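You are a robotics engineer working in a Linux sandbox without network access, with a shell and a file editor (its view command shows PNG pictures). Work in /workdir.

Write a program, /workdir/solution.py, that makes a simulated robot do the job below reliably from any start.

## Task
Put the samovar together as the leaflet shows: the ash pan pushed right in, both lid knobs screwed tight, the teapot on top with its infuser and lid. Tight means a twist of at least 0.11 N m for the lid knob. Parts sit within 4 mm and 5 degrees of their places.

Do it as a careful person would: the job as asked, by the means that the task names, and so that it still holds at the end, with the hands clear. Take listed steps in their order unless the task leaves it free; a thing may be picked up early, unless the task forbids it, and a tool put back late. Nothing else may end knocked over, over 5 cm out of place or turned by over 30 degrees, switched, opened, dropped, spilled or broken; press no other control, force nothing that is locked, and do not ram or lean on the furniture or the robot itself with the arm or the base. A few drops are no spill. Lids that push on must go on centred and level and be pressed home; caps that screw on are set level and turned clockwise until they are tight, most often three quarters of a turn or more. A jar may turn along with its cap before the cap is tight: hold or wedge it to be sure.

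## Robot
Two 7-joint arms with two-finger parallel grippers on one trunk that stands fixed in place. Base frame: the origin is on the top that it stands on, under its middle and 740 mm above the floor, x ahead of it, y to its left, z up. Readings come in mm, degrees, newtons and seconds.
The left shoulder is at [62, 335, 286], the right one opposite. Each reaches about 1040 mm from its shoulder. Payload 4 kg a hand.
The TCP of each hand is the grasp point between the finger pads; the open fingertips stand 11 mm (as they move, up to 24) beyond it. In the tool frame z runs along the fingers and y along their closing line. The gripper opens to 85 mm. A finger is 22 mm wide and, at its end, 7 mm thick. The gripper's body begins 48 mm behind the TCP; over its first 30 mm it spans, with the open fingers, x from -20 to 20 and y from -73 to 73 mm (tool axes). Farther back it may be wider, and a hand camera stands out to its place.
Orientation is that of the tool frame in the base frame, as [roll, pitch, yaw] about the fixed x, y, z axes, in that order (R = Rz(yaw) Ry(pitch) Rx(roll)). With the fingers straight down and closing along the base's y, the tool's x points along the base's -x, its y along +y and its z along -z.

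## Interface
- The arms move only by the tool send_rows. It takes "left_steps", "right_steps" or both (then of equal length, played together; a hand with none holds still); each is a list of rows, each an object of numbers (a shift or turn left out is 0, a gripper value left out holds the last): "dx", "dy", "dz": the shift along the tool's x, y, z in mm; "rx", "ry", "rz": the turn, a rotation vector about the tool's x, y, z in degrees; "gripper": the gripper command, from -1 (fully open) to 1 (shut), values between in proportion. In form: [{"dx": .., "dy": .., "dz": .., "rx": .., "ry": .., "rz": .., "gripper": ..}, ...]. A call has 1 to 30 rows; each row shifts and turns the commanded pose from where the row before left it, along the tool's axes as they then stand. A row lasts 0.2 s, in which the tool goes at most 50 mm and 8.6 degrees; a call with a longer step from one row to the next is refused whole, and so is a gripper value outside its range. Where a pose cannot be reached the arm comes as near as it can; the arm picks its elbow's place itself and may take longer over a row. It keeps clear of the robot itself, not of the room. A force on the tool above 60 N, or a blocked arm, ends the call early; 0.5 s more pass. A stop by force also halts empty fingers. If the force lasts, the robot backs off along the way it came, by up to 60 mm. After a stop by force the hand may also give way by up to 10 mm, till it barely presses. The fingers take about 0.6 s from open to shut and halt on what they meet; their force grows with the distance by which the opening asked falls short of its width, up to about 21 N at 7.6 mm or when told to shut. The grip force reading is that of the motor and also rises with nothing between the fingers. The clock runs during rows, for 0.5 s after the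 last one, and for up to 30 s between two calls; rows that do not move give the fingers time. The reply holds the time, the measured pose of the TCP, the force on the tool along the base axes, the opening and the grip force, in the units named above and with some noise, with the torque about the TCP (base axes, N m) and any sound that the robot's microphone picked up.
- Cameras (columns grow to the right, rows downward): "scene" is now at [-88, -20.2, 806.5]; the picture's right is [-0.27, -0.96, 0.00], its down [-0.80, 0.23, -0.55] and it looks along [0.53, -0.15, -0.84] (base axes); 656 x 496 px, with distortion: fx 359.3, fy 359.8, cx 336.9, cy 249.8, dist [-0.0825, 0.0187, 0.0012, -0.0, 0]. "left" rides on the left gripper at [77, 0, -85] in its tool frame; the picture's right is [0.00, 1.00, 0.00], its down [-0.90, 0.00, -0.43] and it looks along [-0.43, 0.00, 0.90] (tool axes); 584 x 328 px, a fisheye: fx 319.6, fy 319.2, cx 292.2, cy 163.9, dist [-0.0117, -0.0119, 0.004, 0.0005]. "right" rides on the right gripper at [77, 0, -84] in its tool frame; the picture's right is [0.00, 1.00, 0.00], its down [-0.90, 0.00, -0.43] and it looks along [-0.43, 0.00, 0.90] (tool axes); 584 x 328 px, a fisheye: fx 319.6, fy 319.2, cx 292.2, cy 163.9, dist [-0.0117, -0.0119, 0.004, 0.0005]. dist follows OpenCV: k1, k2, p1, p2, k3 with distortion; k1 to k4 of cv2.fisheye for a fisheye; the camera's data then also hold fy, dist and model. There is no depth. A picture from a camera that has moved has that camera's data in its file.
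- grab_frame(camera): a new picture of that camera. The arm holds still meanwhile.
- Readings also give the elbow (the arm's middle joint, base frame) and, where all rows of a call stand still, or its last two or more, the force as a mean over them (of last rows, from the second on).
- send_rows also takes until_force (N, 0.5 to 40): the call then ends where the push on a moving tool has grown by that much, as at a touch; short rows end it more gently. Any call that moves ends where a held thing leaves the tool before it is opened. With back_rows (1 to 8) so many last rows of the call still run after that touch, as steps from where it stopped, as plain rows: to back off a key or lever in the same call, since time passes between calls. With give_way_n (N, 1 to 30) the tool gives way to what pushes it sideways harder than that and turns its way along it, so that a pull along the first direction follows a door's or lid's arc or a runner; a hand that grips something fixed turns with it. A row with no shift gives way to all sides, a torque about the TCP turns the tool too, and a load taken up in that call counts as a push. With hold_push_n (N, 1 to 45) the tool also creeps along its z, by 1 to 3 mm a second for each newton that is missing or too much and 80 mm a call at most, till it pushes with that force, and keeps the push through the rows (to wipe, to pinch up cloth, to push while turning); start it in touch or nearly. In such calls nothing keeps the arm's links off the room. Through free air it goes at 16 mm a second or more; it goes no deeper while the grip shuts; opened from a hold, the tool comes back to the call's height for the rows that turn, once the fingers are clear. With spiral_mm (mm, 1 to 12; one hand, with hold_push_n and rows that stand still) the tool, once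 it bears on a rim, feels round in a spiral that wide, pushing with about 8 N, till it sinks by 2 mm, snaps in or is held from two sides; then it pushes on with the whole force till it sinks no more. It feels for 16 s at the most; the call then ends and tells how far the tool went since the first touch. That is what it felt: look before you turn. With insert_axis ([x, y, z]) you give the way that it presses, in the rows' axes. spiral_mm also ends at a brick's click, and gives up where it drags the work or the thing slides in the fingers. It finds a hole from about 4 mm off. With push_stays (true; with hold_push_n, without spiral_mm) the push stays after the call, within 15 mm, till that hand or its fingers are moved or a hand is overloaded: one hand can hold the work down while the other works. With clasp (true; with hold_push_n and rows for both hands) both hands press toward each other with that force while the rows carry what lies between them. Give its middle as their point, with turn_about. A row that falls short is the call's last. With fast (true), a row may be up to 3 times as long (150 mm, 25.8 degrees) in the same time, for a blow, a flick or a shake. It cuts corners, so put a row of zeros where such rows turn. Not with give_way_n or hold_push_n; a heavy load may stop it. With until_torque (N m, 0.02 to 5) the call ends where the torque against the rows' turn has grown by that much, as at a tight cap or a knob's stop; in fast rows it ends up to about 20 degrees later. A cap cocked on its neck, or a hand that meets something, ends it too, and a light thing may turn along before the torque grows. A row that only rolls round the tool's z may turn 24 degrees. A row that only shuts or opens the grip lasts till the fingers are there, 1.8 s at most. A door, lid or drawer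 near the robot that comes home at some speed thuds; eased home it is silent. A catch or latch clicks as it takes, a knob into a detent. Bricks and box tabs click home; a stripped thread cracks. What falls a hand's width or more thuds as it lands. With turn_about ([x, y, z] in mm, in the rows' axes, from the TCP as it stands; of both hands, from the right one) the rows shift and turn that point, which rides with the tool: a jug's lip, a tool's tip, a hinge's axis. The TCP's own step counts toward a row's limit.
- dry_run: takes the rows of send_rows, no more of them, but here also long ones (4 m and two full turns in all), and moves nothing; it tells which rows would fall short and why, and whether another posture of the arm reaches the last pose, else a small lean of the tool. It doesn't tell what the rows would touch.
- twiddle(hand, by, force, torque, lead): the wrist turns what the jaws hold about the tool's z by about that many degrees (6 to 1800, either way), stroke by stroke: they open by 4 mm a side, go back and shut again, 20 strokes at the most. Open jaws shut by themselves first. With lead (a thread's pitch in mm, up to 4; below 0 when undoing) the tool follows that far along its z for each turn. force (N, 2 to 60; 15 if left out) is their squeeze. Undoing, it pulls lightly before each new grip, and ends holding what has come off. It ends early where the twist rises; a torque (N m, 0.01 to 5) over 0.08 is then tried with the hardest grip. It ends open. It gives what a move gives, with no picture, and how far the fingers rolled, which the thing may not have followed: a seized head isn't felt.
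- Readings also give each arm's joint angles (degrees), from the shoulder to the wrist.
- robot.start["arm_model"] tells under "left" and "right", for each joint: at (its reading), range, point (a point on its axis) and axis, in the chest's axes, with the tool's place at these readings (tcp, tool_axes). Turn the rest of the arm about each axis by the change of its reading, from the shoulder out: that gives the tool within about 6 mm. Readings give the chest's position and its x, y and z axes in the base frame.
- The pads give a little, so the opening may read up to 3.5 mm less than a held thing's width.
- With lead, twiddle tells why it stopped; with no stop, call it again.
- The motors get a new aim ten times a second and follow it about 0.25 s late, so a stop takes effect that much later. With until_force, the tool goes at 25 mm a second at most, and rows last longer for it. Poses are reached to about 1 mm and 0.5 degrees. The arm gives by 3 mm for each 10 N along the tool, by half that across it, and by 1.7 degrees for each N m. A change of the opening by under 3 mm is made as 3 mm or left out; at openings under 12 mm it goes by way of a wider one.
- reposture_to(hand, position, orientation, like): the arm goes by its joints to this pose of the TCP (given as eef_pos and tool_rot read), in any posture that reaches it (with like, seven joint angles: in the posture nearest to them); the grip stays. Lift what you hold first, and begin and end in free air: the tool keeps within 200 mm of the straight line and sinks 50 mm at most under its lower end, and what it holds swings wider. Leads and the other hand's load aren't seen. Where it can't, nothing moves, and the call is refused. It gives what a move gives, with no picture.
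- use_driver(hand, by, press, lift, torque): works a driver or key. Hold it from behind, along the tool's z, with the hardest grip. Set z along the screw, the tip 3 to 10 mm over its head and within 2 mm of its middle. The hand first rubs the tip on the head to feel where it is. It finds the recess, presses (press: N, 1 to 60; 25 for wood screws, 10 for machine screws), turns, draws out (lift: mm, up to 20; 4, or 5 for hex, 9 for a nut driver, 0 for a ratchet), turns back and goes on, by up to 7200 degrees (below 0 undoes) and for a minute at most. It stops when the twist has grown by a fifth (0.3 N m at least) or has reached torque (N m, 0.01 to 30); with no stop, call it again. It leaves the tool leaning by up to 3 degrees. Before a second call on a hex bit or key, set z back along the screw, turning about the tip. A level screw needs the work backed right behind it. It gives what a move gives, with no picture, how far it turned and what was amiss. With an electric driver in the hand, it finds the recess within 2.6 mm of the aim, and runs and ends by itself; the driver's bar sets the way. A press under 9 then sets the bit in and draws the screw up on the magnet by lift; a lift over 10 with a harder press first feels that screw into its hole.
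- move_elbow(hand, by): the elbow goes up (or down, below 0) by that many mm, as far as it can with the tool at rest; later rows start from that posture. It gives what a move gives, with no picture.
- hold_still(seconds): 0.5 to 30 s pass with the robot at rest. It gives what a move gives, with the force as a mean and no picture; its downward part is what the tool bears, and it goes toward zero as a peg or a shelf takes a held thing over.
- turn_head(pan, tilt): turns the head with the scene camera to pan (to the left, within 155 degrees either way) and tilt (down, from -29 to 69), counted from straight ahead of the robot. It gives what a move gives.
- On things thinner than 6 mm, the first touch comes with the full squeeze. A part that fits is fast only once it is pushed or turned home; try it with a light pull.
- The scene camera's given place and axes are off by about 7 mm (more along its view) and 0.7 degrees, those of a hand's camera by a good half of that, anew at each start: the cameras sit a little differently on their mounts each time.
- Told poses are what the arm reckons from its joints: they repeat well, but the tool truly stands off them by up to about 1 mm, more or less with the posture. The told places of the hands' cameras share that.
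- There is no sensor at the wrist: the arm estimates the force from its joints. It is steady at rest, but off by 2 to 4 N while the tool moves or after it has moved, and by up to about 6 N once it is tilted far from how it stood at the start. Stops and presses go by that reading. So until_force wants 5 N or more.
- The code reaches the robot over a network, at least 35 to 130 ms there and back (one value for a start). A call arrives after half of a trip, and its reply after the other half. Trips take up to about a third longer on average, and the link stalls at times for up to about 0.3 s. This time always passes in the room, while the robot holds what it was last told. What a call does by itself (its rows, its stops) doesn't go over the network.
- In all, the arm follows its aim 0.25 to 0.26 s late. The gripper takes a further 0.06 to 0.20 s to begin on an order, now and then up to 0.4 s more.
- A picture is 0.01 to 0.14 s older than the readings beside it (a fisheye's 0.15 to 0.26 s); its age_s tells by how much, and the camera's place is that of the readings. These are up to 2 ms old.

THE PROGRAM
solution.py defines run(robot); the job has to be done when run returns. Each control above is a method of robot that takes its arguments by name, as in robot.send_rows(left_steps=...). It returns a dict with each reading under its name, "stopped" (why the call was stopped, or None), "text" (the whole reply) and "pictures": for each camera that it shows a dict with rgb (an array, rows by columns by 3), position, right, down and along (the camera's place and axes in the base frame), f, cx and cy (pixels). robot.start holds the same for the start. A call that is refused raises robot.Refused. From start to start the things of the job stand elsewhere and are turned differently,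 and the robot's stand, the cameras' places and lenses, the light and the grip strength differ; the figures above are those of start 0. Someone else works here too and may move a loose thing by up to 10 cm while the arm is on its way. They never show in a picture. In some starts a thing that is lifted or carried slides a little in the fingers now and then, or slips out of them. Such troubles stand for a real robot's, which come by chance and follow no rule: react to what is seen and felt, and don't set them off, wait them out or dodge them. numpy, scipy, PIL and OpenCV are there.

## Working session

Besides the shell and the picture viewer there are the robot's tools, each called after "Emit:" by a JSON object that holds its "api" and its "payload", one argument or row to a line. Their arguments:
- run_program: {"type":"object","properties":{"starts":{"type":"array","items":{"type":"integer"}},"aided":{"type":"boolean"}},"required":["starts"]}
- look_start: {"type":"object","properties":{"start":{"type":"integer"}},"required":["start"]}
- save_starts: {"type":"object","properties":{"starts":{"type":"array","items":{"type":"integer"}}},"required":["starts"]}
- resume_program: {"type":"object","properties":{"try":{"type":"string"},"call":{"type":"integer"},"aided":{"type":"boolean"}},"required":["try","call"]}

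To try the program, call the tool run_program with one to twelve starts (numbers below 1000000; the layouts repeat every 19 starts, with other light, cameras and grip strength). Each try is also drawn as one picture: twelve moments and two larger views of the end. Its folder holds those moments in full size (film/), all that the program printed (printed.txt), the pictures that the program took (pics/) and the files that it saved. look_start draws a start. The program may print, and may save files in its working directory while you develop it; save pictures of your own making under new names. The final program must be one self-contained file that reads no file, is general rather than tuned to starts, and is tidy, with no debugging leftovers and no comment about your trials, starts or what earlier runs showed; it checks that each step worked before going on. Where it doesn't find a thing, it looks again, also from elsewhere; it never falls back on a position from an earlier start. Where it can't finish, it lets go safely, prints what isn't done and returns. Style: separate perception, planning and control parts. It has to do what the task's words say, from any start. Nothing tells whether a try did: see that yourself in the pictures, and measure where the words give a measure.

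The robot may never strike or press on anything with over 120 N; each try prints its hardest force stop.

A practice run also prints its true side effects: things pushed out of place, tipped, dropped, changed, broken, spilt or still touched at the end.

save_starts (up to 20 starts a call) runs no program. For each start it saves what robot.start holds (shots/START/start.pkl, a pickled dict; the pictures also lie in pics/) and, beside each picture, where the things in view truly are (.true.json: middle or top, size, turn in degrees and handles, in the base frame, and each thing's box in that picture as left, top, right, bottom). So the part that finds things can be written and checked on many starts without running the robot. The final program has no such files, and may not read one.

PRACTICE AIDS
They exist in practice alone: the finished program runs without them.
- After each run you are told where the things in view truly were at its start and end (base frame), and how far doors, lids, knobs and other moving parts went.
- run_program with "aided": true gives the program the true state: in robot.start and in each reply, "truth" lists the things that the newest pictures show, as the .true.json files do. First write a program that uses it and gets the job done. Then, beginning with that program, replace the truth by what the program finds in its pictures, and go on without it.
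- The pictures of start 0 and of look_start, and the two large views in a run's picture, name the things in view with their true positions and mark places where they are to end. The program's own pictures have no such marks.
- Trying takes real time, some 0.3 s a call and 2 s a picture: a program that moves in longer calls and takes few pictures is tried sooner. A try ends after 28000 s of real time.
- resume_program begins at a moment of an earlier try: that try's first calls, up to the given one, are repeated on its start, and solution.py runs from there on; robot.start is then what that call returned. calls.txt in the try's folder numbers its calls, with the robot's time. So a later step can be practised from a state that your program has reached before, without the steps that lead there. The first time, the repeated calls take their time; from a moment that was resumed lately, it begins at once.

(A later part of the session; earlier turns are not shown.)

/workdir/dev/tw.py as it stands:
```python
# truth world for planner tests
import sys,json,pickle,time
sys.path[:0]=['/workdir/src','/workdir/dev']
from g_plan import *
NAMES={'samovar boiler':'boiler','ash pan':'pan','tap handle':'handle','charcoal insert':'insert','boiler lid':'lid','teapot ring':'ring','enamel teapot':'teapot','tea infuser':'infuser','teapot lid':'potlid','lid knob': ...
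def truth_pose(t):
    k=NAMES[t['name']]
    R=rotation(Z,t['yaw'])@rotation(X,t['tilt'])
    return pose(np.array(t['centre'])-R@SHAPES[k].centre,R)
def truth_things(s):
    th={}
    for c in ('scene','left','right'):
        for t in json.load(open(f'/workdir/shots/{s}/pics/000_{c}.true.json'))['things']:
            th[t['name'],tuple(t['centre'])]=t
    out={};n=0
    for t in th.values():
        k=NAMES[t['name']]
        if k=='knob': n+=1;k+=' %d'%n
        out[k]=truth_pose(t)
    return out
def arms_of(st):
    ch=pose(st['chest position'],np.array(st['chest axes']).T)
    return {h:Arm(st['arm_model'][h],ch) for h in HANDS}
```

Emit:
{"api": "run_program", "payload": {
  "starts": [4],
  "aided": true
}}

```text
start 4: the program ran to its end; ended at 339 s after 196 calls; force stops 0; side effects: st ash pan is still touched; picture: runs/011_start4/film.png
truly, at the start (base frame, mm): samovar boiler middle [325.0, 202.0, 90.0], turned 46.0 degrees; ash pan middle [580.0, 89.0, 14.0], turned -125.0 degrees; tap handle middle [220.0, -15.0, 24.0], turned -149.0 degrees; charcoal insert middle [514.0, -49.0, 51.0], turned -23.0 degrees; boiler lid middle [138.0, -122.0, 16.0], turned 56.0 degrees; teapot ring middle [714.0, 192.0, 16.0], turned 125.0 degrees; enamel teapot middle [638.0, 438.0, 36.0], turned 88.0 degrees; tea infuser middle [504.0, 315.0, 26.0], turned 94.0 degrees; teapot lid middle [812.0, 306.0, 16.0], turned 21.0 degrees; lid knob middle [352.0, 1.0, 27.0], turned -95.0 degrees; lid knob middle [443.0, -16.0, 11.0], turned 41.0 degrees; small parts block middle [349.0, -13.0, 15.0], turned 45.0 degrees; samovar leaflet middle [398.0, 598.0, 133.0], turned 51.0 degrees
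truly, at the end (base frame, mm): samovar boiler middle [325.0, 202.0, 90.0], turned 46.0 degrees; ash pan middle [440.0, 150.0, 30.0], turned -134.0 degrees; tap handle middle [220.0, -15.0, 24.0], turned -149.0 degrees; charcoal insert middle [514.0, -49.0, 51.0], turned -23.0 degrees; boiler lid middle [138.0, -122.0, 16.0], turned 56.0 degrees; teapot ring middle [714.0, 192.0, 16.0], turned 125.0 degrees; enamel teapot middle [638.0, 438.0, 36.0], turned 88.0 degrees; tea infuser middle [504.0, 315.0, 26.0], turned 94.0 degrees; teapot lid middle [812.0, 306.0, 16.0], turned 21.0 degrees; lid knob middle [352.0, 1.0, 27.0], turned -95.0 degrees; lid knob middle [443.0, -16.0, 11.0], turned 41.0 degrees; small parts block middle [349.0, -13.0, 15.0], turned 45.0 degrees
in row 12 (left hand): the force on the tool changed by as muc 
pan: stopped in row 12 (left hand): the force on the tool changed by as much as was asked; the commanded pose now lies on the row's line, as far along as the tool got
[164 t289 c71]   in fingers pan [-10.25  -0.19  10.08   0.01  -0.4    0.19] px 4.42 0.33/0.72/0.85 op 14.0 <pan est-true [ 0.4 -0.6  0.6] yaw -179.9 tilt 1.2/172>
[166 t293 c71]     send left at [588.9  85.3  34.2] err [-0.8  0.2 -0. ] F [-1.3 -0.1  0.8] op 14.0   
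pan: the pan is not where it was
[172 t296 c76]   review scene changed ['pan 11'] missing ['teapot']
[172 t296 c76] LOOK AT [640. 465.  12.]
[174 t304 c81]   review left changed ['teapot 17'] missing []
[174 t304 c83] TAKE pan left table [587. 103.] lean 165 w 14 cost 96 [29. 61.  0. 45.  6. 88. 21.] [24. 58.  0. 52.  2. 85.  6.]
pan: the pan lies otherwise than planned
[178 t316 c88] TAKE pan left seat lean -15 w 14 cost 32 [28. 62.  0. 43.  4. 90. 17.] [30. 44.  0. 81.  4. 69. 12.]
[183 t326 c89]     send left at [595.   81.6  57. ] err [-0.   0.3 -0.5] F [-1.6  0.2  0.9] op 28.1   
[184 t326 c90]   measure pan [559.8 116.1  13.8] 0.92/0.69/0.85 0.73/0.57/0.85 <pan est-true [ 1.8 -0.9  0.8] yaw 179.9 tilt 0.0/173>
[186 t328 c90]     send left at [590.2  86.1  30.3] err [ 0.6 -0.1 -0.1] F [-0.5 -0.2  1.7] op 28.1   
[188 t330 c90]   in fingers pan [-8.47 -0.22  7.12  0.03  0.02  0.16] px 4.57 0.31/0.67/0.90 op 14.0 <pan est-true [ 0.9 -0.8  0.8] yaw -180.0 tilt 0.1/173>
[192 t334 c90]   in fingers pan [-9.16 -0.13  8.35 -0.02  0.2   0.13] px 0.83 0.33/0.75/0.87 op 14.0 <pan est-true [ 0.5 -1.   1.1] yaw -180.0 tilt 0.2/173>
[192 t334 c90]   samovar moved [0. 0. 0.] 0.02/0.58/1.00 <boiler est-true [-0.5  1.5 -0. ] yaw -0.2 tilt 0.0/0>
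[194 t336 c90]   in fingers pan [-9.91 -0.04  8.68 -0.06  3.62  0.1 ] px 4.25 0.33/0.73/0.77 op 14.0 <pan est-true [ 0.9 -0.8  3.3] yaw -180.0 tilt 0.2/170>
[194 t336 c90]   samovar moved [0. 0. 0.] 0.00/0.00/0.00 <boiler est-true [-0.5  1.5 -0. ] yaw -0.2 tilt 0.0/0>
[196 t339 c90]     send left at [471.7 118.3  47.5] err [ 6.9 -6.8 -1.2] F [-1.9 -0.3 -0.3] op 14.0  stopped in row 9 (left hand): the force on the tool changed by as much 
pan: stopped in row 9 (left hand): the force on the tool changed by as much as was asked; the commanded pose now lies on the row's line, as far along as the tool got
the pan could not be fitted
Not done: pan, handle, insert, lid, knob 1, knob 2, ring, teapot, infuser, potlid
[196 t339 c90] END real 432 s
```

```bash
cd /workdir && cut -c1-230 runs/011_start4/printed.txt | head -75
```

```text
[0 t0 c4] room [1304.  864.] drawings 8.7 [401. 609.] <leaflet est-true [ 2.3 10.8  3.9] yaw -0.0 tilt 0.0/0> <boiler est-true [ 4.3  9.6 -0. ] yaw 0.1 tilt 0.0/0>
[10 t34 c9] mount left [-3.27  3.82 -0.47  0.42  0.15  0.19] [np.float64(0.65), np.float64(0.65), np.float64(0.62), np.float64(0.61)] <boiler est-true [-0.3  0.5  0. ] yaw -0.1 tilt 0.0/0>
[22 t74 c14] mount right [ 0.81  1.35 -0.03 -0.26 -0.14  0.56] [np.float64(0.71), np.float64(0.77), np.float64(0.72), np.float64(0.6)] <boiler est-true [-0.5  0.5 -0. ] yaw -0.2 tilt 0.0/0>
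[24 t79 c16] mount scene [ 2.75  0.71 -6.69 -0.37  0.36  0.22]
[24 t79 c23] room [1304.  864.] drawings 10.4 [401. 601.] <leaflet est-true [2.3 2.8 3.9] yaw -0.0 tilt 0.0/0> <boiler est-true [-0.5  0.5 -0. ] yaw -0.2 tilt 0.0/0>
[24 t79 c26]   review scene changed ['block new', 'teapot new', 'ring new', 'pan new', 'insert new', 'potlid new', 'knob 1 new', 'handle new', 'infuser new'] missing ['knob 2']
[24 t79 c29]   review left changed ['ring 9', 'potlid 14', 'knob 1 10', 'knob 2 new'] missing []
[24 t79 c31]   review left changed ['lid 7'] missing []
[24 t79 c32] mount scene [-2.15 -5.14 -7.31 -0.78  0.69  0.38]
[24 t79 c33]   review scene changed ['lid new', 'teapot new', 'ring new', 'potlid new'] missing []
[25 t79 c34] TAKE pan right seat lean -15 w 14 cost 43 [51. 56. -0. 56. 16. 68. 87.] [ 39.  52.  -0.  65. -16.  66. -76.]
[28 t103 c37]   review right changed ['ring 6', 'potlid 14'] missing []
[30 t109 c37]     send right at [541.4 117.3  57.8] err [ 0.8 -0.2  0.3] F [ 0.2 -0.6  0.3] op 27.5   
[31 t109 c37]   measure pan [580.4  88.3  13.8] 0.91/0.76/0.91 0.72/0.70/0.91 <pan est-true [ 0.4 -0.7 -0.2] yaw -1.7 tilt 0.0/0>
[33 t112 c37]     send right at [547.  113.8  30.2] err [ 0.5  0.2 -0.2] F [-0.1  0.6  1.6] op 27.5   
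[35 t113 c38]   in fingers pan [-1.79 -0.   -0.42 -0.03  2.25  0.02] px 3.15 0.31/0.70/0.83 op 14.0 <pan est-true [ 0.3 -0.9 -0.2] yaw 0.2 tilt 0.0/0>
[42 t130 c38]   in fingers pan [-0.1  -0.   -0.23 -0.05  0.2   0.04] px 2.78 0.32/0.78/0.83 op 14.0 <pan est-true [-0.8  1.1  0.2] yaw 0.1 tilt 0.1/0>
[42 t130 c38]   samovar moved [0. 0. 0.] 0.02/0.22/0.88 <boiler est-true [-0.5  0.5 -0. ] yaw -0.2 tilt 0.0/0>
[44 t131 c38]   in fingers pan [ 0.16 -0.   -0.95 -0.07  0.73  0.06] px 2.40 0.31/0.75/0.72 op 14.0 <pan est-true [-1.1  1.  -0.7] yaw -0.2 tilt 2.0/2>
[44 t131 c38]   samovar moved [0. 0. 0.] 0.00/0.00/0.00 <boiler est-true [-0.5  0.5 -0. ] yaw -0.2 tilt 0.0/0>
[46 t135 c38]     send right at [467.5 122.8  48.5] err [ 7.  -6.3 -0.3] F [ 1.2  1.1 -1. ] op 14.0  stopped in row 10 (right hand): the force on the tool changed by as mu 
pan: stopped in row 10 (right hand): the force on the tool changed by as much as was asked; the commanded pose now lies on the row's line, as far along as the tool got
[50 t139 c39]   in fingers pan [ 0.28 -0.   -0.93 -0.09  0.13  0.08] px 2.90 0.30/0.77/0.84 op 14.0 <pan est-true [-1.4  1.2 -0.7] yaw 0.1 tilt 1.5/2>
[52 t143 c39]     send right at [578.8  97.4  30.3] err [0.8 0.4 4.9] F [0.  1.9 1.3] op 14.0  stopped in row 10 (right hand): the force on the tool changed by as mu 
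pan: the pan is not where it was
[58 t146 c43] TAKE pan right seat lean -15 w 14 cost 32 [ 31.  64.  -0.  38. -15.  82. -73.] [ 39.  52.  -0.  65. -16.  66. -76.]
[61 t152 c48]   review right changed ['knob 2 50', 'teapot 12'] missing []
[63 t160 c48]     send right at [583.6  90.9  58.2] err [-0.1 -0.1  0.7] F [ 0.8 -0.3  0.6] op 28.4   
[64 t160 c48]   measure pan [548.6 127.1  13.8] 0.92/0.72/0.90 0.74/0.64/0.91 <pan est-true [-0.4  1.1 -0.2] yaw -0.6 tilt 0.0/0>
[66 t162 c48]     send right at [578.   97.4  30.4] err [-0.2  0.5 -0. ] F [0.7 1.2 0.6] op 28.1   
[68 t163 c48]   in fingers pan [ 0.26  0.   -0.86 -0.   -0.   -0.  ] px 0.86 0.31/0.71/0.82 op 14.0 <pan est-true [-1.   0.4 -0.2] yaw -0.7 tilt 0.0/0>
[72 t168 c48]   in fingers pan [ 1.12 -0.   -2.49 -0.03  1.    0.01] px 0.67 0.30/0.77/0.84 op 14.0 <pan est-true [-0.6  0.8 -0.7] yaw -0.1 tilt 0.3/0>
[72 t168 c48]   samovar moved [0. 0. 0.] 0.02/0.14/0.86 <boiler est-true [-0.5  1.5 -0. ] yaw -0.2 tilt 0.0/0>
[74 t169 c49]   in fingers pan [ 0.93 -0.   -1.89 -0.    1.1  -0.01] px 0.95 0.30/0.75/0.75 op 14.0 <pan est-true [-0.4  0.8  0.3] yaw -0.2 tilt 0.3/0>
[74 t169 c49]   samovar moved [0. 0. 0.] 0.00/0.00/0.00 <boiler est-true [-0.5  1.5 -0. ] yaw -0.2 tilt 0.0/0>
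[76 t172 c49]     send right at [471.7 118.1  48.3] err [ 10.2 -10.   -0.1] F [ 0.7  0.9 -1.1] op 14.0  stopped in row 6 (right hand): the force on the tool changed by as muc 
pan: stopped in row 6 (right hand): the force on the tool changed by as much as was asked; the commanded pose now lies on the row's line, as far along as the tool got
[80 t176 c49]   in fingers pan [ 2.47 -0.   -4.31 -0.    2.58 -0.02] px 1.81 0.30/0.71/0.81 op 14.0 <pan est-true [-0.5  0.6 -0.2] yaw -0.1 tilt 1.3/1>
[82 t180 c49]     send right at [578.1  97.4  29.5] err [0.3 0.2 6.5] F [0.8 1.7 1.6] op 14.0  stopped in row 10 (right hand): the force on the tool changed by as mu 
[87 t184 c49]   measure pan [547.7 128.1  13.8] 0.73/0.58/0.91 0.93/0.64/0.91 <pan est-true [-1.3  1.1 -0.2] yaw -1.5 tilt 0.0/0>
[88 t184 c50]   review scene changed ['knob 2 46'] missing []
[88 t184 c51] TAKE pan right seat lean -15 w 14 cost 32 [ 31.  64.  -0.  39. -15.  81. -75.] [ 39.  52.  -0.  65. -16.  66. -76.]
[91 t187 c52]   review right changed ['knob 2 8', 'teapot 7'] missing []
[93 t191 c52]     send right at [580.4  94.4  58.1] err [-0.5  0.   0.6] F [0.  1.5 0.4] op 28.4   
[94 t191 c53]   measure pan [546.5 130.5  13.8] 0.93/0.58/0.91 0.74/0.63/0.91 <pan est-true [-2.5  3.5 -0.2] yaw -0.1 tilt 0.0/0>
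[96 t194 c53]     send right at [575.3 100.7  30.1] err [-1.1  0.1 -0.3] F [0.8 0.8 1.2] op 28.1   
[98 t195 c53]   in fingers pan [ 2.98  0.   -1.87 -0.01  0.16  0.02] px 2.41 0.31/0.66/0.76 op 14.0 <pan est-true [-2.5  2.6 -0.2] yaw -0.9 tilt 0.0/0>
[102 t200 c53]   in fingers pan [-2.93 -0.    2.69 -0.03  1.71  0.03] px 4.43 0.33/0.66/0.82 op 14.0 <pan est-true [-2.2  2.4  0.2] yaw -0.4 tilt 0.1/0>
[102 t200 c53]   samovar moved [0. 0. 0.] 0.02/0.22/0.81 <boiler est-true [-0.5  1.5 -0. ] yaw -0.2 tilt 0.0/0>
[104 t201 c53]   in fingers pan [ 3.05  0.05 -1.58 -0.06  0.92  0.07] px 1.32 0.30/0.72/0.71 op 14.0 <pan est-true [-2.3  3.2  0.4] yaw -0.2 tilt 1.5/2>
[104 t201 c53]   samovar moved [0. 0. 0.] 0.00/0.00/0.00 <boiler est-true [-0.5  1.5 -0. ] yaw -0.2 tilt 0.0/0>
[106 t205 c53]     send right at [469.9 119.   49. ] err [ 7.5 -8.3 -0.2] F [ 0.8  1.4 -1.3] op 14.0  stopped in row 9 (right hand): the force on the tool changed by as muc 
pan: stopped in row 9 (right hand): the force on the tool changed by as much as was asked; the commanded pose now lies on the row's line, as far along as the tool got
[110 t209 c54]   in fingers pan [ 4.47 -0.01 -4.64 -0.08  2.63  0.07] px 1.83 0.31/0.70/0.79 op 14.0 <pan est-true [-2.3  2.5  0.1] yaw 0.1 tilt 0.8/1>
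[112 t213 c54]     send right at [579.4  96.7  29.1] err [0.7 0.4 5.9] F [0.4 0.5 1.6] op 14.0  stopped in row 11 (right hand): the force on the tool changed by as mu 
[117 t216 c54]   measure pan [549.6 124.8  13.8] 0.72/0.60/0.89 0.95/0.77/0.91 <pan est-true [-1.4 -0.2 -0.2] yaw -0.0 tilt 0.0/0>
[118 t216 c55] TAKE pan right seat lean -15 w 14 cost 32 [ 31.  65.  -0.  37. -15.  82. -73.] [ 39.  52.  -0.  65. -16.  66. -76.]
[123 t222 c55]     send right at [584.3  91.6  57.8] err [-0.2  0.   0.3] F [0.9 1.1 1.1] op 28.1   
[124 t222 c55]   measure pan [549.3 127.3  13.8] 0.93/0.72/0.90 0.73/0.65/0.91 <pan est-true [-1.7  2.3 -0.2] yaw -0.2 tilt 0.0/0>
[126 t224 c55]     send right at [578.8  97.5  30.1] err [-0.3  0.2 -0.3] F [0.6 0.9 0.3] op 28.1   
[128 t226 c55]   in fingers pan [ 2.18  0.   -2.31  0.03  0.17 -0.03] px 0.99 0.30/0.73/0.77 op 14.0 <pan est-true [-1.7  2.3 -0.2] yaw -0.2 tilt 0.0/0>
[131 t230 c55]     repo right at [480.9 111.1 105.8] err [ 1.4  0.5 -0.1] F [ 0.   1.9 -0.1] op 0.0  stopped (right hand): the held thing left the tool; the commanded pose (array([ 39.,  52.,  -0.,  65., -16.,  66., -76.]), array(
pan: stopped (right hand): the held thing left the tool; the commanded pose is now the measured one
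[132 t230 c60]   review scene changed ['pan 70'] missing ['knob 2']
[132 t230 c60] LOOK AT [325.  45.  12.]
[134 t237 c62]   review right changed ['handle 10', 'knob 2 8'] missing []
[134 t237 c64] TAKE pan right table [583. 144.] lean 180 w 14 cost 98 [ 44.  64.  -0.  36.   0.  80. -75.] [ 42.  69.  -0.  26.   0.  85. -12.]
pan: the pan lies otherwise than planned
[138 t245 c69] TAKE pan left seat lean -15 w 14 cost 44 [22. 55.  0. 58.  3. 81. 11.] [30. 44.  0. 81.  4. 69. 12.]
[145 t268 c70]   review left changed ['handle 7'] missing ['teapot']
[147 t271 c70]     send left at [571.8 139.3  57.5] err [0.2 0.7 0. ] F [-0.5 -0.2  1.9] op 27.5   
[148 t271 c70]   measure pan [530.4 165.8  13.8] 0.93/0.68/0.87 0.72/0.61/0.86 <pan est-true [ 1.4 -0.2  0.8] yaw 179.3 tilt 0.0/173>
[150 t273 c70]     send left at [565.9 142.3  29.7] err [ 0.3 -0.  -0.7] F [-0.7  0.8  1.1] op 27.5   
[152 t274 c70]   in fingers pan [ 1.26  0.   -1.84  0.01  1.32 -0.01] px 0.93 0.30/0.75/0.82 op 14.0 <pan est-true [ 0.4 -0.3  0.8] yaw 179.5 tilt 0.2/173>
[156 t279 c71]   in fingers pan [-9.29 -0.26  7.79  0.06  0.22  0.17] px 5.19 0.33/0.74/0.85 op 14.0 <pan est-true [ 0.7 -0.8  0.8] yaw 179.6 tilt 0.3/173>
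```

View /workdir/runs/011_start4/film.png

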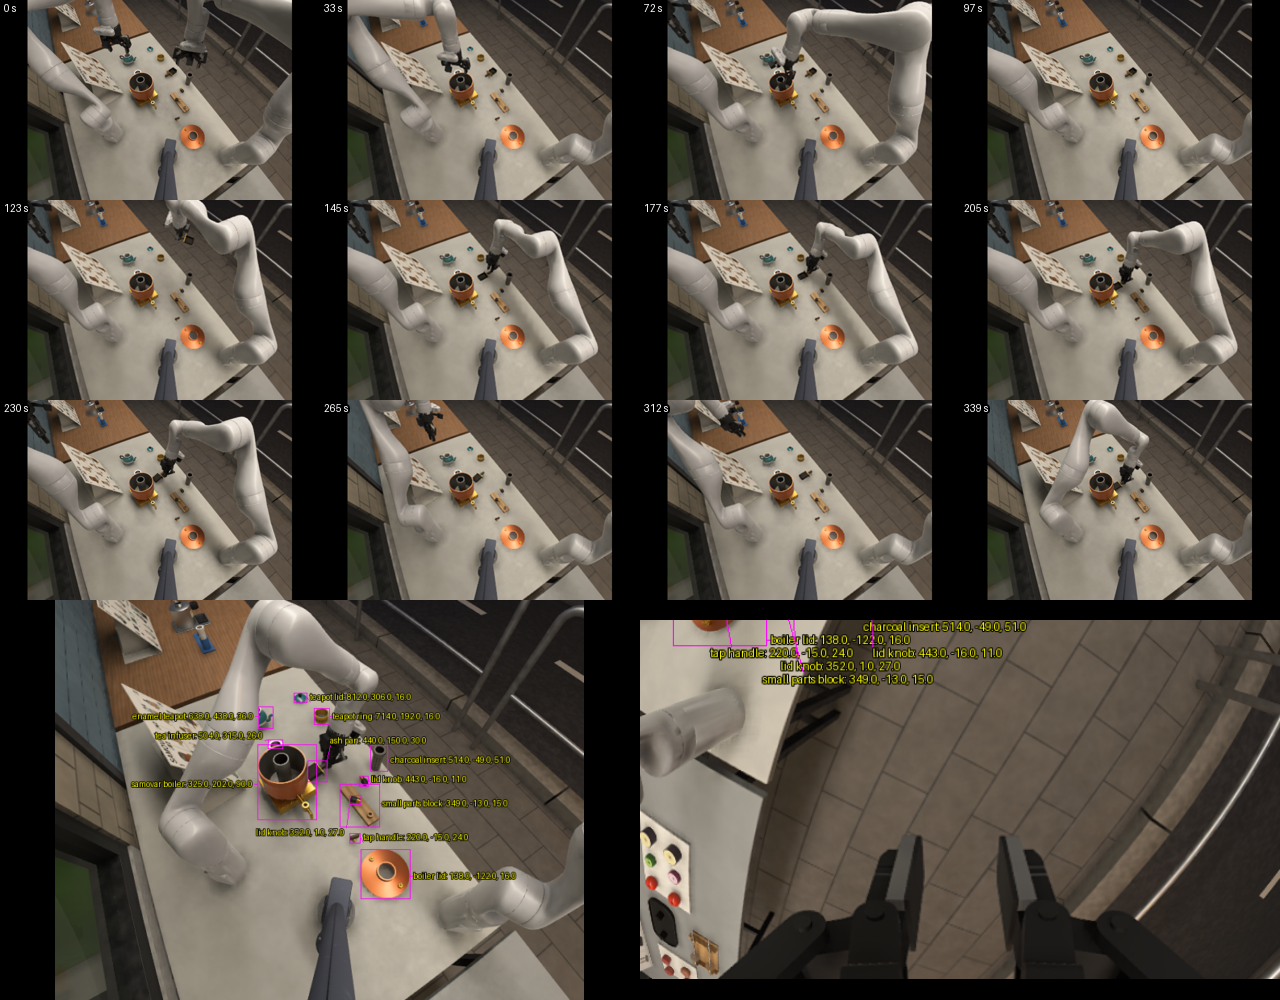

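```bash
cd /workdir && ls runs/011_start4/pics | head -60 | tr '\n' ' '; cat dev/vt.py dev/mont.py; cat src/b_shape.py
```

```text
000_left.json 000_left.png 000_right.json 000_right.png 000_scene.json 000_scene.png 004_left.json 004_left.png 007_left.json 007_left.png 009_left.json 009_left.png 012_left.json 012_left.png 020_right.json 020_right.png 023_right.json 023_right.png 025_right.json 025_right.png 028_right.json 028_right.png 032_scene.json 032_scene.png 033_scene.json 033_scene.png 037_right.json 037_right.png 041_right.json 041_right.png 045_right.json 045_right.png 055_right.json 055_right.png 057_right.json 057_right.png 064_right.json 064_right.png 070_right.json 070_right.png 072_right.json 072_right.png 073_scene.json 073_scene.png 076_right.json 076_right.png 080_right.json 080_right.png 084_right.json 084_right.png 089_right.json 089_right.png 091_right.json 091_right.png 097_right.json 097_right.png 103_right.json 103_right.png 105_right.json 105_right.png # vision test helpers
from tw import *
from f_vision import *
import warnings;warnings.simplefilter('ignore')
np.set_printoptions(suppress=True,linewidth=200,precision=2)
tabs=pickle.load(open('/workdir/dev/tables.pkl','rb'))
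def start(s): return pickle.load(open(f'/workdir/shots/{s}/start.pkl','rb'))
def masked(cam,data,A,q,op,tool=None,mount=np.eye(4)):
    p=Picture(cam,data,mount)
    for h in HANDS:
        b=A[h].balls(q[h],op[h])
        if h==cam:
            p.hide_balls(b[:14]);p.range[p.outline_of(fingers_shape(op[h]),tool if tool is not None else A[h].tool_pose(q[h]),5)]=0
        else: p.hide_balls(b)
    return p
def start_pic(s,cam):
    st=start(s);A=arms_of(st)
    return masked(cam,st['pictures'][cam],A,{h:np.array(st[h+'_joint angles']) for h in HANDS},{h:85. for h in HANDS})
def overlay(p,things,names=None,sc=2,col=(0,255,0)):
    im=cv2.resize((255*p.rgb[...,::-1]**.8).astype(np.uint8),None,fx=sc,fy=sc,interpolation=cv2.INTER_CUBIC)
    im[cv2.resize(p.open.astype(np.uint8),None,fx=sc,fy=sc,interpolation=0)==0,0]=120
    for n in names or things:
        if n in('mast','wall','head'): continue
        e=Edges(p,things,n)
        for u,w in zip((e.pixels+.5)*sc-.5,e.worth): cv2.circle(im,(int(u[0]*16),int(u[1]*16)),10,col if w>.2 else (255,0,255),-1,cv2.LINE_AA,4)
    return im
def crop(p,things,n,S=300,txt=''):
    sh=SHAPES[kind_of(n)];T=things[n];e=Edges(p,things,n)
    P=p.project(apply(T,sh.hull));c=(P.max(0)+P.min(0))/2;h=(P.max(0)-P.min(0)).max()*.6+4;sc=S/2/h
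    M=np.array([[sc,0,S/2-sc*c[0]],[0,sc,S/2-sc*c[1]]])
    im=cv2.warpAffine((255*p.rgb[...,::-1]**.7).astype(np.uint8),M,(S,S),flags=cv2.INTER_CUBIC)
    for u,w in zip(e.pixels@M[:,:2].T+M[:,2],e.worth): cv2.circle(im,(int(u[0]*16),int(u[1]*16)),13,(0,255,0) if w>.2 else (255,0,255),-1,cv2.LINE_AA,4)
    for i,t in enumerate(txt.split('\n')): cv2.putText(im,t,(3,13+14*i),0,.45,(0,0,0),3);cv2.putText(im,t,(3,13+14*i),0,.45,(0,255,255),1)
    return im
def sheet(ims,cols,out='/tmp/m.png'):
    H=max(i.shape[0] for i in ims);W=max(i.shape[1] for i in ims)
    ims=[cv2.copyMakeBorder(i,0,H-i.shape[0],0,W-i.shape[1],0) for i in ims];ims=ims+[ims[0]*0]*(-len(ims)%cols)
    cv2.imwrite(out,np.vstack([np.hstack(ims[i:i+cols]) for i in range(0,len(ims),cols)]))
import sys,cv2,numpy as np
out=sys.argv[1];cols=int(sys.argv[2]);sc=float(sys.argv[3]);fs=sys.argv[4:]
ims=[]
for f in fs:
    i=cv2.imread(f); i=cv2.resize(i,None,fx=sc,fy=sc,interpolation=cv2.INTER_CUBIC if sc>1 else cv2.INTER_AREA)
    cv2.putText(i,f.split('/')[-1][:-4],(4,14),0,0.5,(0,255,255),1);ims.append(i)
H=max(i.shape[0] for i in ims);W=max(i.shape[1] for i in ims)
rows=(len(ims)+cols-1)//cols
M=np.zeros((rows*H,cols*W,3),np.uint8)
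for k,i in enumerate(ims): M[k//cols*H:k//cols*H+i.shape[0],k%cols*W:k%cols*W+i.shape[1]]=i
cv2.imwrite(out,M)
from a_base import *  # DEV

# ======================================================================================
# Models
# ======================================================================================

TABLE, COPPER, BRASS, WOOD, TEAL, BLACK, BROWN, IRON, STEEL, CREAM, HOLLOW, ANY = range(12)


class Shape:
    """Turned and boxy pieces that rays can be cast at and whose edges can be listed."""

    def __init__(self):
        self.cones, self.discs, self.rings, self.boxes, self.lines = [], [], [], [], []

    def lathe(self, profile, origin=(0, 0, 0), axis=Z):
        """Adds a turned piece. Each profile point (r, h, material) gives the material up to the next one."""
        line = [*origin, *unit(axis)]
        for (r0, h0, material), (r1, h1, _) in zip(profile, profile[1:]):
            if abs(h1 - h0) < 1e-6:
                self.discs.append([*line, h0, min(r0, r1), max(r0, r1), material])
            else:
                self.cones.append([*line, h0, h1, r0, r1, material])
        self.rings += [[*line, h, r] for r, h in dict.fromkeys(point[:2] for point in profile) if r > 0]
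        return self

    def tube(self, points, radii, material):
        for a, b, r0, r1 in zip(points, points[1:], radii, radii[1:]):
            d = np.subtract(b, a)
            n = np.linalg.norm(d)
            self.lathe([(0, 0, material), (r0, 0, material), (r1, n, material), (0, n, material)], a, d)
        return self

    def box(self, low, high, material, T=np.eye(4)):
        T, half = T @ pose(np.add(low, high) / 2), np.abs(np.subtract(high, low)) / 2
        self.boxes.append([*T[:3, 3], *T[:3, :3].ravel(), *half, material])
        corners = list(itertools.product((-1, 1), repeat=3))
        self.lines += [apply(T, half * [a, b]) for a, b in itertools.combinations(corners, 2) if np.dot(a, b) == 1]
        return self

    def done(self):
        self.cones, self.discs = np.reshape(self.cones, (-1, 11)), np.reshape(self.discs, (-1, 10))
        self.rings, self.boxes = np.reshape(self.rings, (-1, 8)), np.reshape(self.boxes, (-1, 16))
        self.lines = np.reshape(self.lines, (-1, 2, 3))
        self.hull = np.vstack([self.ring_points(8.0)[0], self.lines.reshape(-1, 3)])
        self.centre = (self.hull.min(0) + self.hull.max(0)) / 2
        self.radius = np.linalg.norm(self.hull - self.centre, axis=1).max()
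        skin = np.vstack([self.hull, self.edges(self.centre + 1.0, 8.0)[0]])
        self.skin = skin[np.unique(np.round(skin / 9.0), axis=0, return_index=True)[1]]
        return self

    def lumps(self):
        """Sets of points whose convex hulls together make up the shape."""
        a = np.linspace(0, 2 * np.pi, 24, endpoint=False)[:, None]
        for cone in self.cones[self.cones[:, 7] > self.cones[:, 6]]:
            axes = frame(cone[:3], cone[3:6], np.array([0.13, 0.98, 0.17]))
            yield apply(axes, np.vstack([r * (np.cos(a) * X + np.sin(a) * Y) + h * Z for h, r in cone[6:10].reshape(2, 2).T]))
        for lines in self.lines.reshape(-1, 12, 2, 3):
            yield np.linspace(lines[:, 0], lines[:, 1], 5).reshape(-1, 3)

    def distance(self, points):
        """How far the points lie outside; hollows count as solid."""
        d = np.full(len(points), np.inf)
        cones = self.cones[self.cones[:, 7] > self.cones[:, 6]]
        if len(cones):
            o, a, h0, h1, r0, r1 = cones[:, :3], cones[:, 3:6], *cones[:, 6:10].T
            h = points @ a.T - np.sum(o * a, 1)
            r = np.sqrt(np.abs(np.sum(points ** 2, 1)[:, None] - 2 * points @ o.T + np.sum(o * o, 1) - h ** 2))
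            h, r, dh, dr = h - h0, r - r0, h1 - h0, r1 - r0
            t = np.clip((r * dr + h * dh) / (dr ** 2 + dh ** 2), 0, 1)
            side, end = np.hypot(r - t * dr, h - t * dh), np.maximum(-h, h - dh)
            d = np.where(r < dr * np.clip(h / dh, 0, 1), np.maximum(end, -side), side).min(1)
        for box in self.boxes:
            out = np.abs((points - box[:3]) @ box[3:12].reshape(3, 3)) - box[12:15]
            d = np.minimum(d, np.linalg.norm(np.maximum(out, 0), axis=1) + np.minimum(out.max(1), 0))
        return d

    def ring_points(self, spacing):
        counts = np.maximum(8, 2 * np.pi * self.rings[:, 7] / spacing).astype(int)
        ring = np.repeat(self.rings, counts, axis=0)
        a = 2 * np.pi * fractions(counts)[:, None]
        u = unit(np.cross(ring[:, 3:6], [0.13, 0.98, 0.17]))
        v = np.cross(ring[:, 3:6], u)
        centres = ring[:, :3] + ring[:, 3:6] * ring[:, 6:7]
        return centres + ring[:, 7:] * (np.cos(a) * u + np.sin(a) * v), np.cos(a) * v - np.sin(a) * u

    def edges(self, eye, spacing):
        """Points and directions of all that may show as an edge from the eye."""
        o, a, h0, h1, r0, r1 = self.cones[:, :3], self.cones[:, 3:6], *self.cones[:, 6:10].T
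        h = np.sum((eye - o) * a, 1)
        out = eye - o - a * h[:, None]
        cos = (r0 + (r1 - r0) * (h - h0) / (h1 - h0)) / (np.linalg.norm(out, axis=1) + 1e-9)
        lines, seen = [self.lines], np.abs(cos) < 1
        for side in (1, -1):
            w = unit(out) * cos[:, None] + side * np.cross(a, unit(out)) * np.sqrt(np.maximum(0, 1 - cos ** 2))[:, None]
            ends = [o + a * height[:, None] + w * r[:, None] for height, r in ((h0, r0), (h1, r1))]
            lines.append(np.stack(ends, 1)[seen])
        lines = np.vstack(lines)
        counts = np.round(np.linalg.norm(lines[:, 1] - lines[:, 0], axis=1) / spacing).astype(int)
        line = np.repeat(lines, counts, axis=0)
        way = line[:, 1] - line[:, 0]
        points, tangents = self.ring_points(spacing)
        return np.vstack([points, line[:, 0] + way * fractions(counts)[:, None]]), np.vstack([tangents, unit(way)])

    def cast(self, eye, rays):
        """Distance, material and normal of the first surface that each ray meets."""
        depth, material, normal = np.full(len(rays), np.inf), np.full(len(rays), ANY), np.zeros((len(rays), 3))
        ahead = self.centre - eye
        near = np.flatnonzero(ahead @ ahead - np.maximum(0, rays @ ahead) ** 2 < (self.radius + 1) ** 2)
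        with np.errstate(divide="ignore", invalid="ignore"):
            for pieces, meet in ((self.cones, self.meet_cones), (self.discs, self.meet_discs),
                                 (self.boxes, self.meet_boxes)):
                if len(pieces) and len(near):
                    t, index, n = meet(eye, rays[near])
                    first = t < depth[near]
                    at = near[first]
                    depth[at], material[at], normal[at] = t[first], pieces[index[first], -1], n[first]
        return depth, material, normal * -np.sign(np.sum(normal * rays, 1))[:, None]

    def meet_cones(self, eye, rays):
        o, a, h0, h1, r0, r1 = eye - self.cones[:, :3], self.cones[:, 3:6], *self.cones[:, 6:10].T
        slope, h, rate = (r1 - r0) / (h1 - h0), np.sum(o * a, 1), rays @ a.T
        r = r0 + slope * (h - h0)
        A, B = 1 - rate ** 2 * (1 + slope ** 2), rays @ o.T - rate * (h + r * slope)
        root = np.sqrt(B ** 2 - A * (np.sum(o * o, 1) - h ** 2 - r ** 2))
        both = np.stack([(-B - root) / A, (-B + root) / A])
        height = h + both * rate
        t, index = first_hit(np.where((both > 0) & ((height - h0) * (height - h1) <= 0), both, np.inf).min(0))
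        hit, a = o[index] + rays * t[:, None], a[index]
        return t, index, unit(unit(hit - a * np.sum(hit * a, 1)[:, None]) - a * slope[index, None])

    def meet_discs(self, eye, rays):
        o, a, h0, r0, r1 = eye - self.discs[:, :3], self.discs[:, 3:6], *self.discs[:, 6:9].T
        t = (h0 - np.sum(o * a, 1)) / (rays @ a.T)
        square = np.sum(o * o, 1) + 2 * t * (rays @ o.T) + t ** 2 - h0 ** 2
        t, index = first_hit(np.where((t > 0) & (square >= r0 ** 2) & (square <= r1 ** 2), t, np.inf))
        return t, index, a[index]

    def meet_boxes(self, eye, rays):
        R, half = self.boxes[:, 3:12].reshape(-1, 3, 3), self.boxes[:, 12:15]
        o = np.einsum("bi,bij->bj", eye - self.boxes[:, :3], R)
        d = (rays @ R.transpose(1, 0, 2).reshape(3, -1)).reshape(len(rays), -1, 3) + 1e-12
        enter, leave = (-np.sign(d) * half - o) / d, (np.sign(d) * half - o) / d
        t = enter.max(2)
        t, index = first_hit(np.where((t > 0) & (t < leave.min(2)), t, np.inf))
        return t, index, R[index, :, enter[np.arange(len(rays)), index].argmax(1)]


def fractions(counts):
    """For runs of these lengths, how far along its run each element lies."""
    return (np.arange(counts.sum()) - np.repeat(np.cumsum(counts) - counts, counts) + 0.5) / np.repeat(counts, counts)


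def first_hit(t):
    return t.min(1), t.argmin(1)
```

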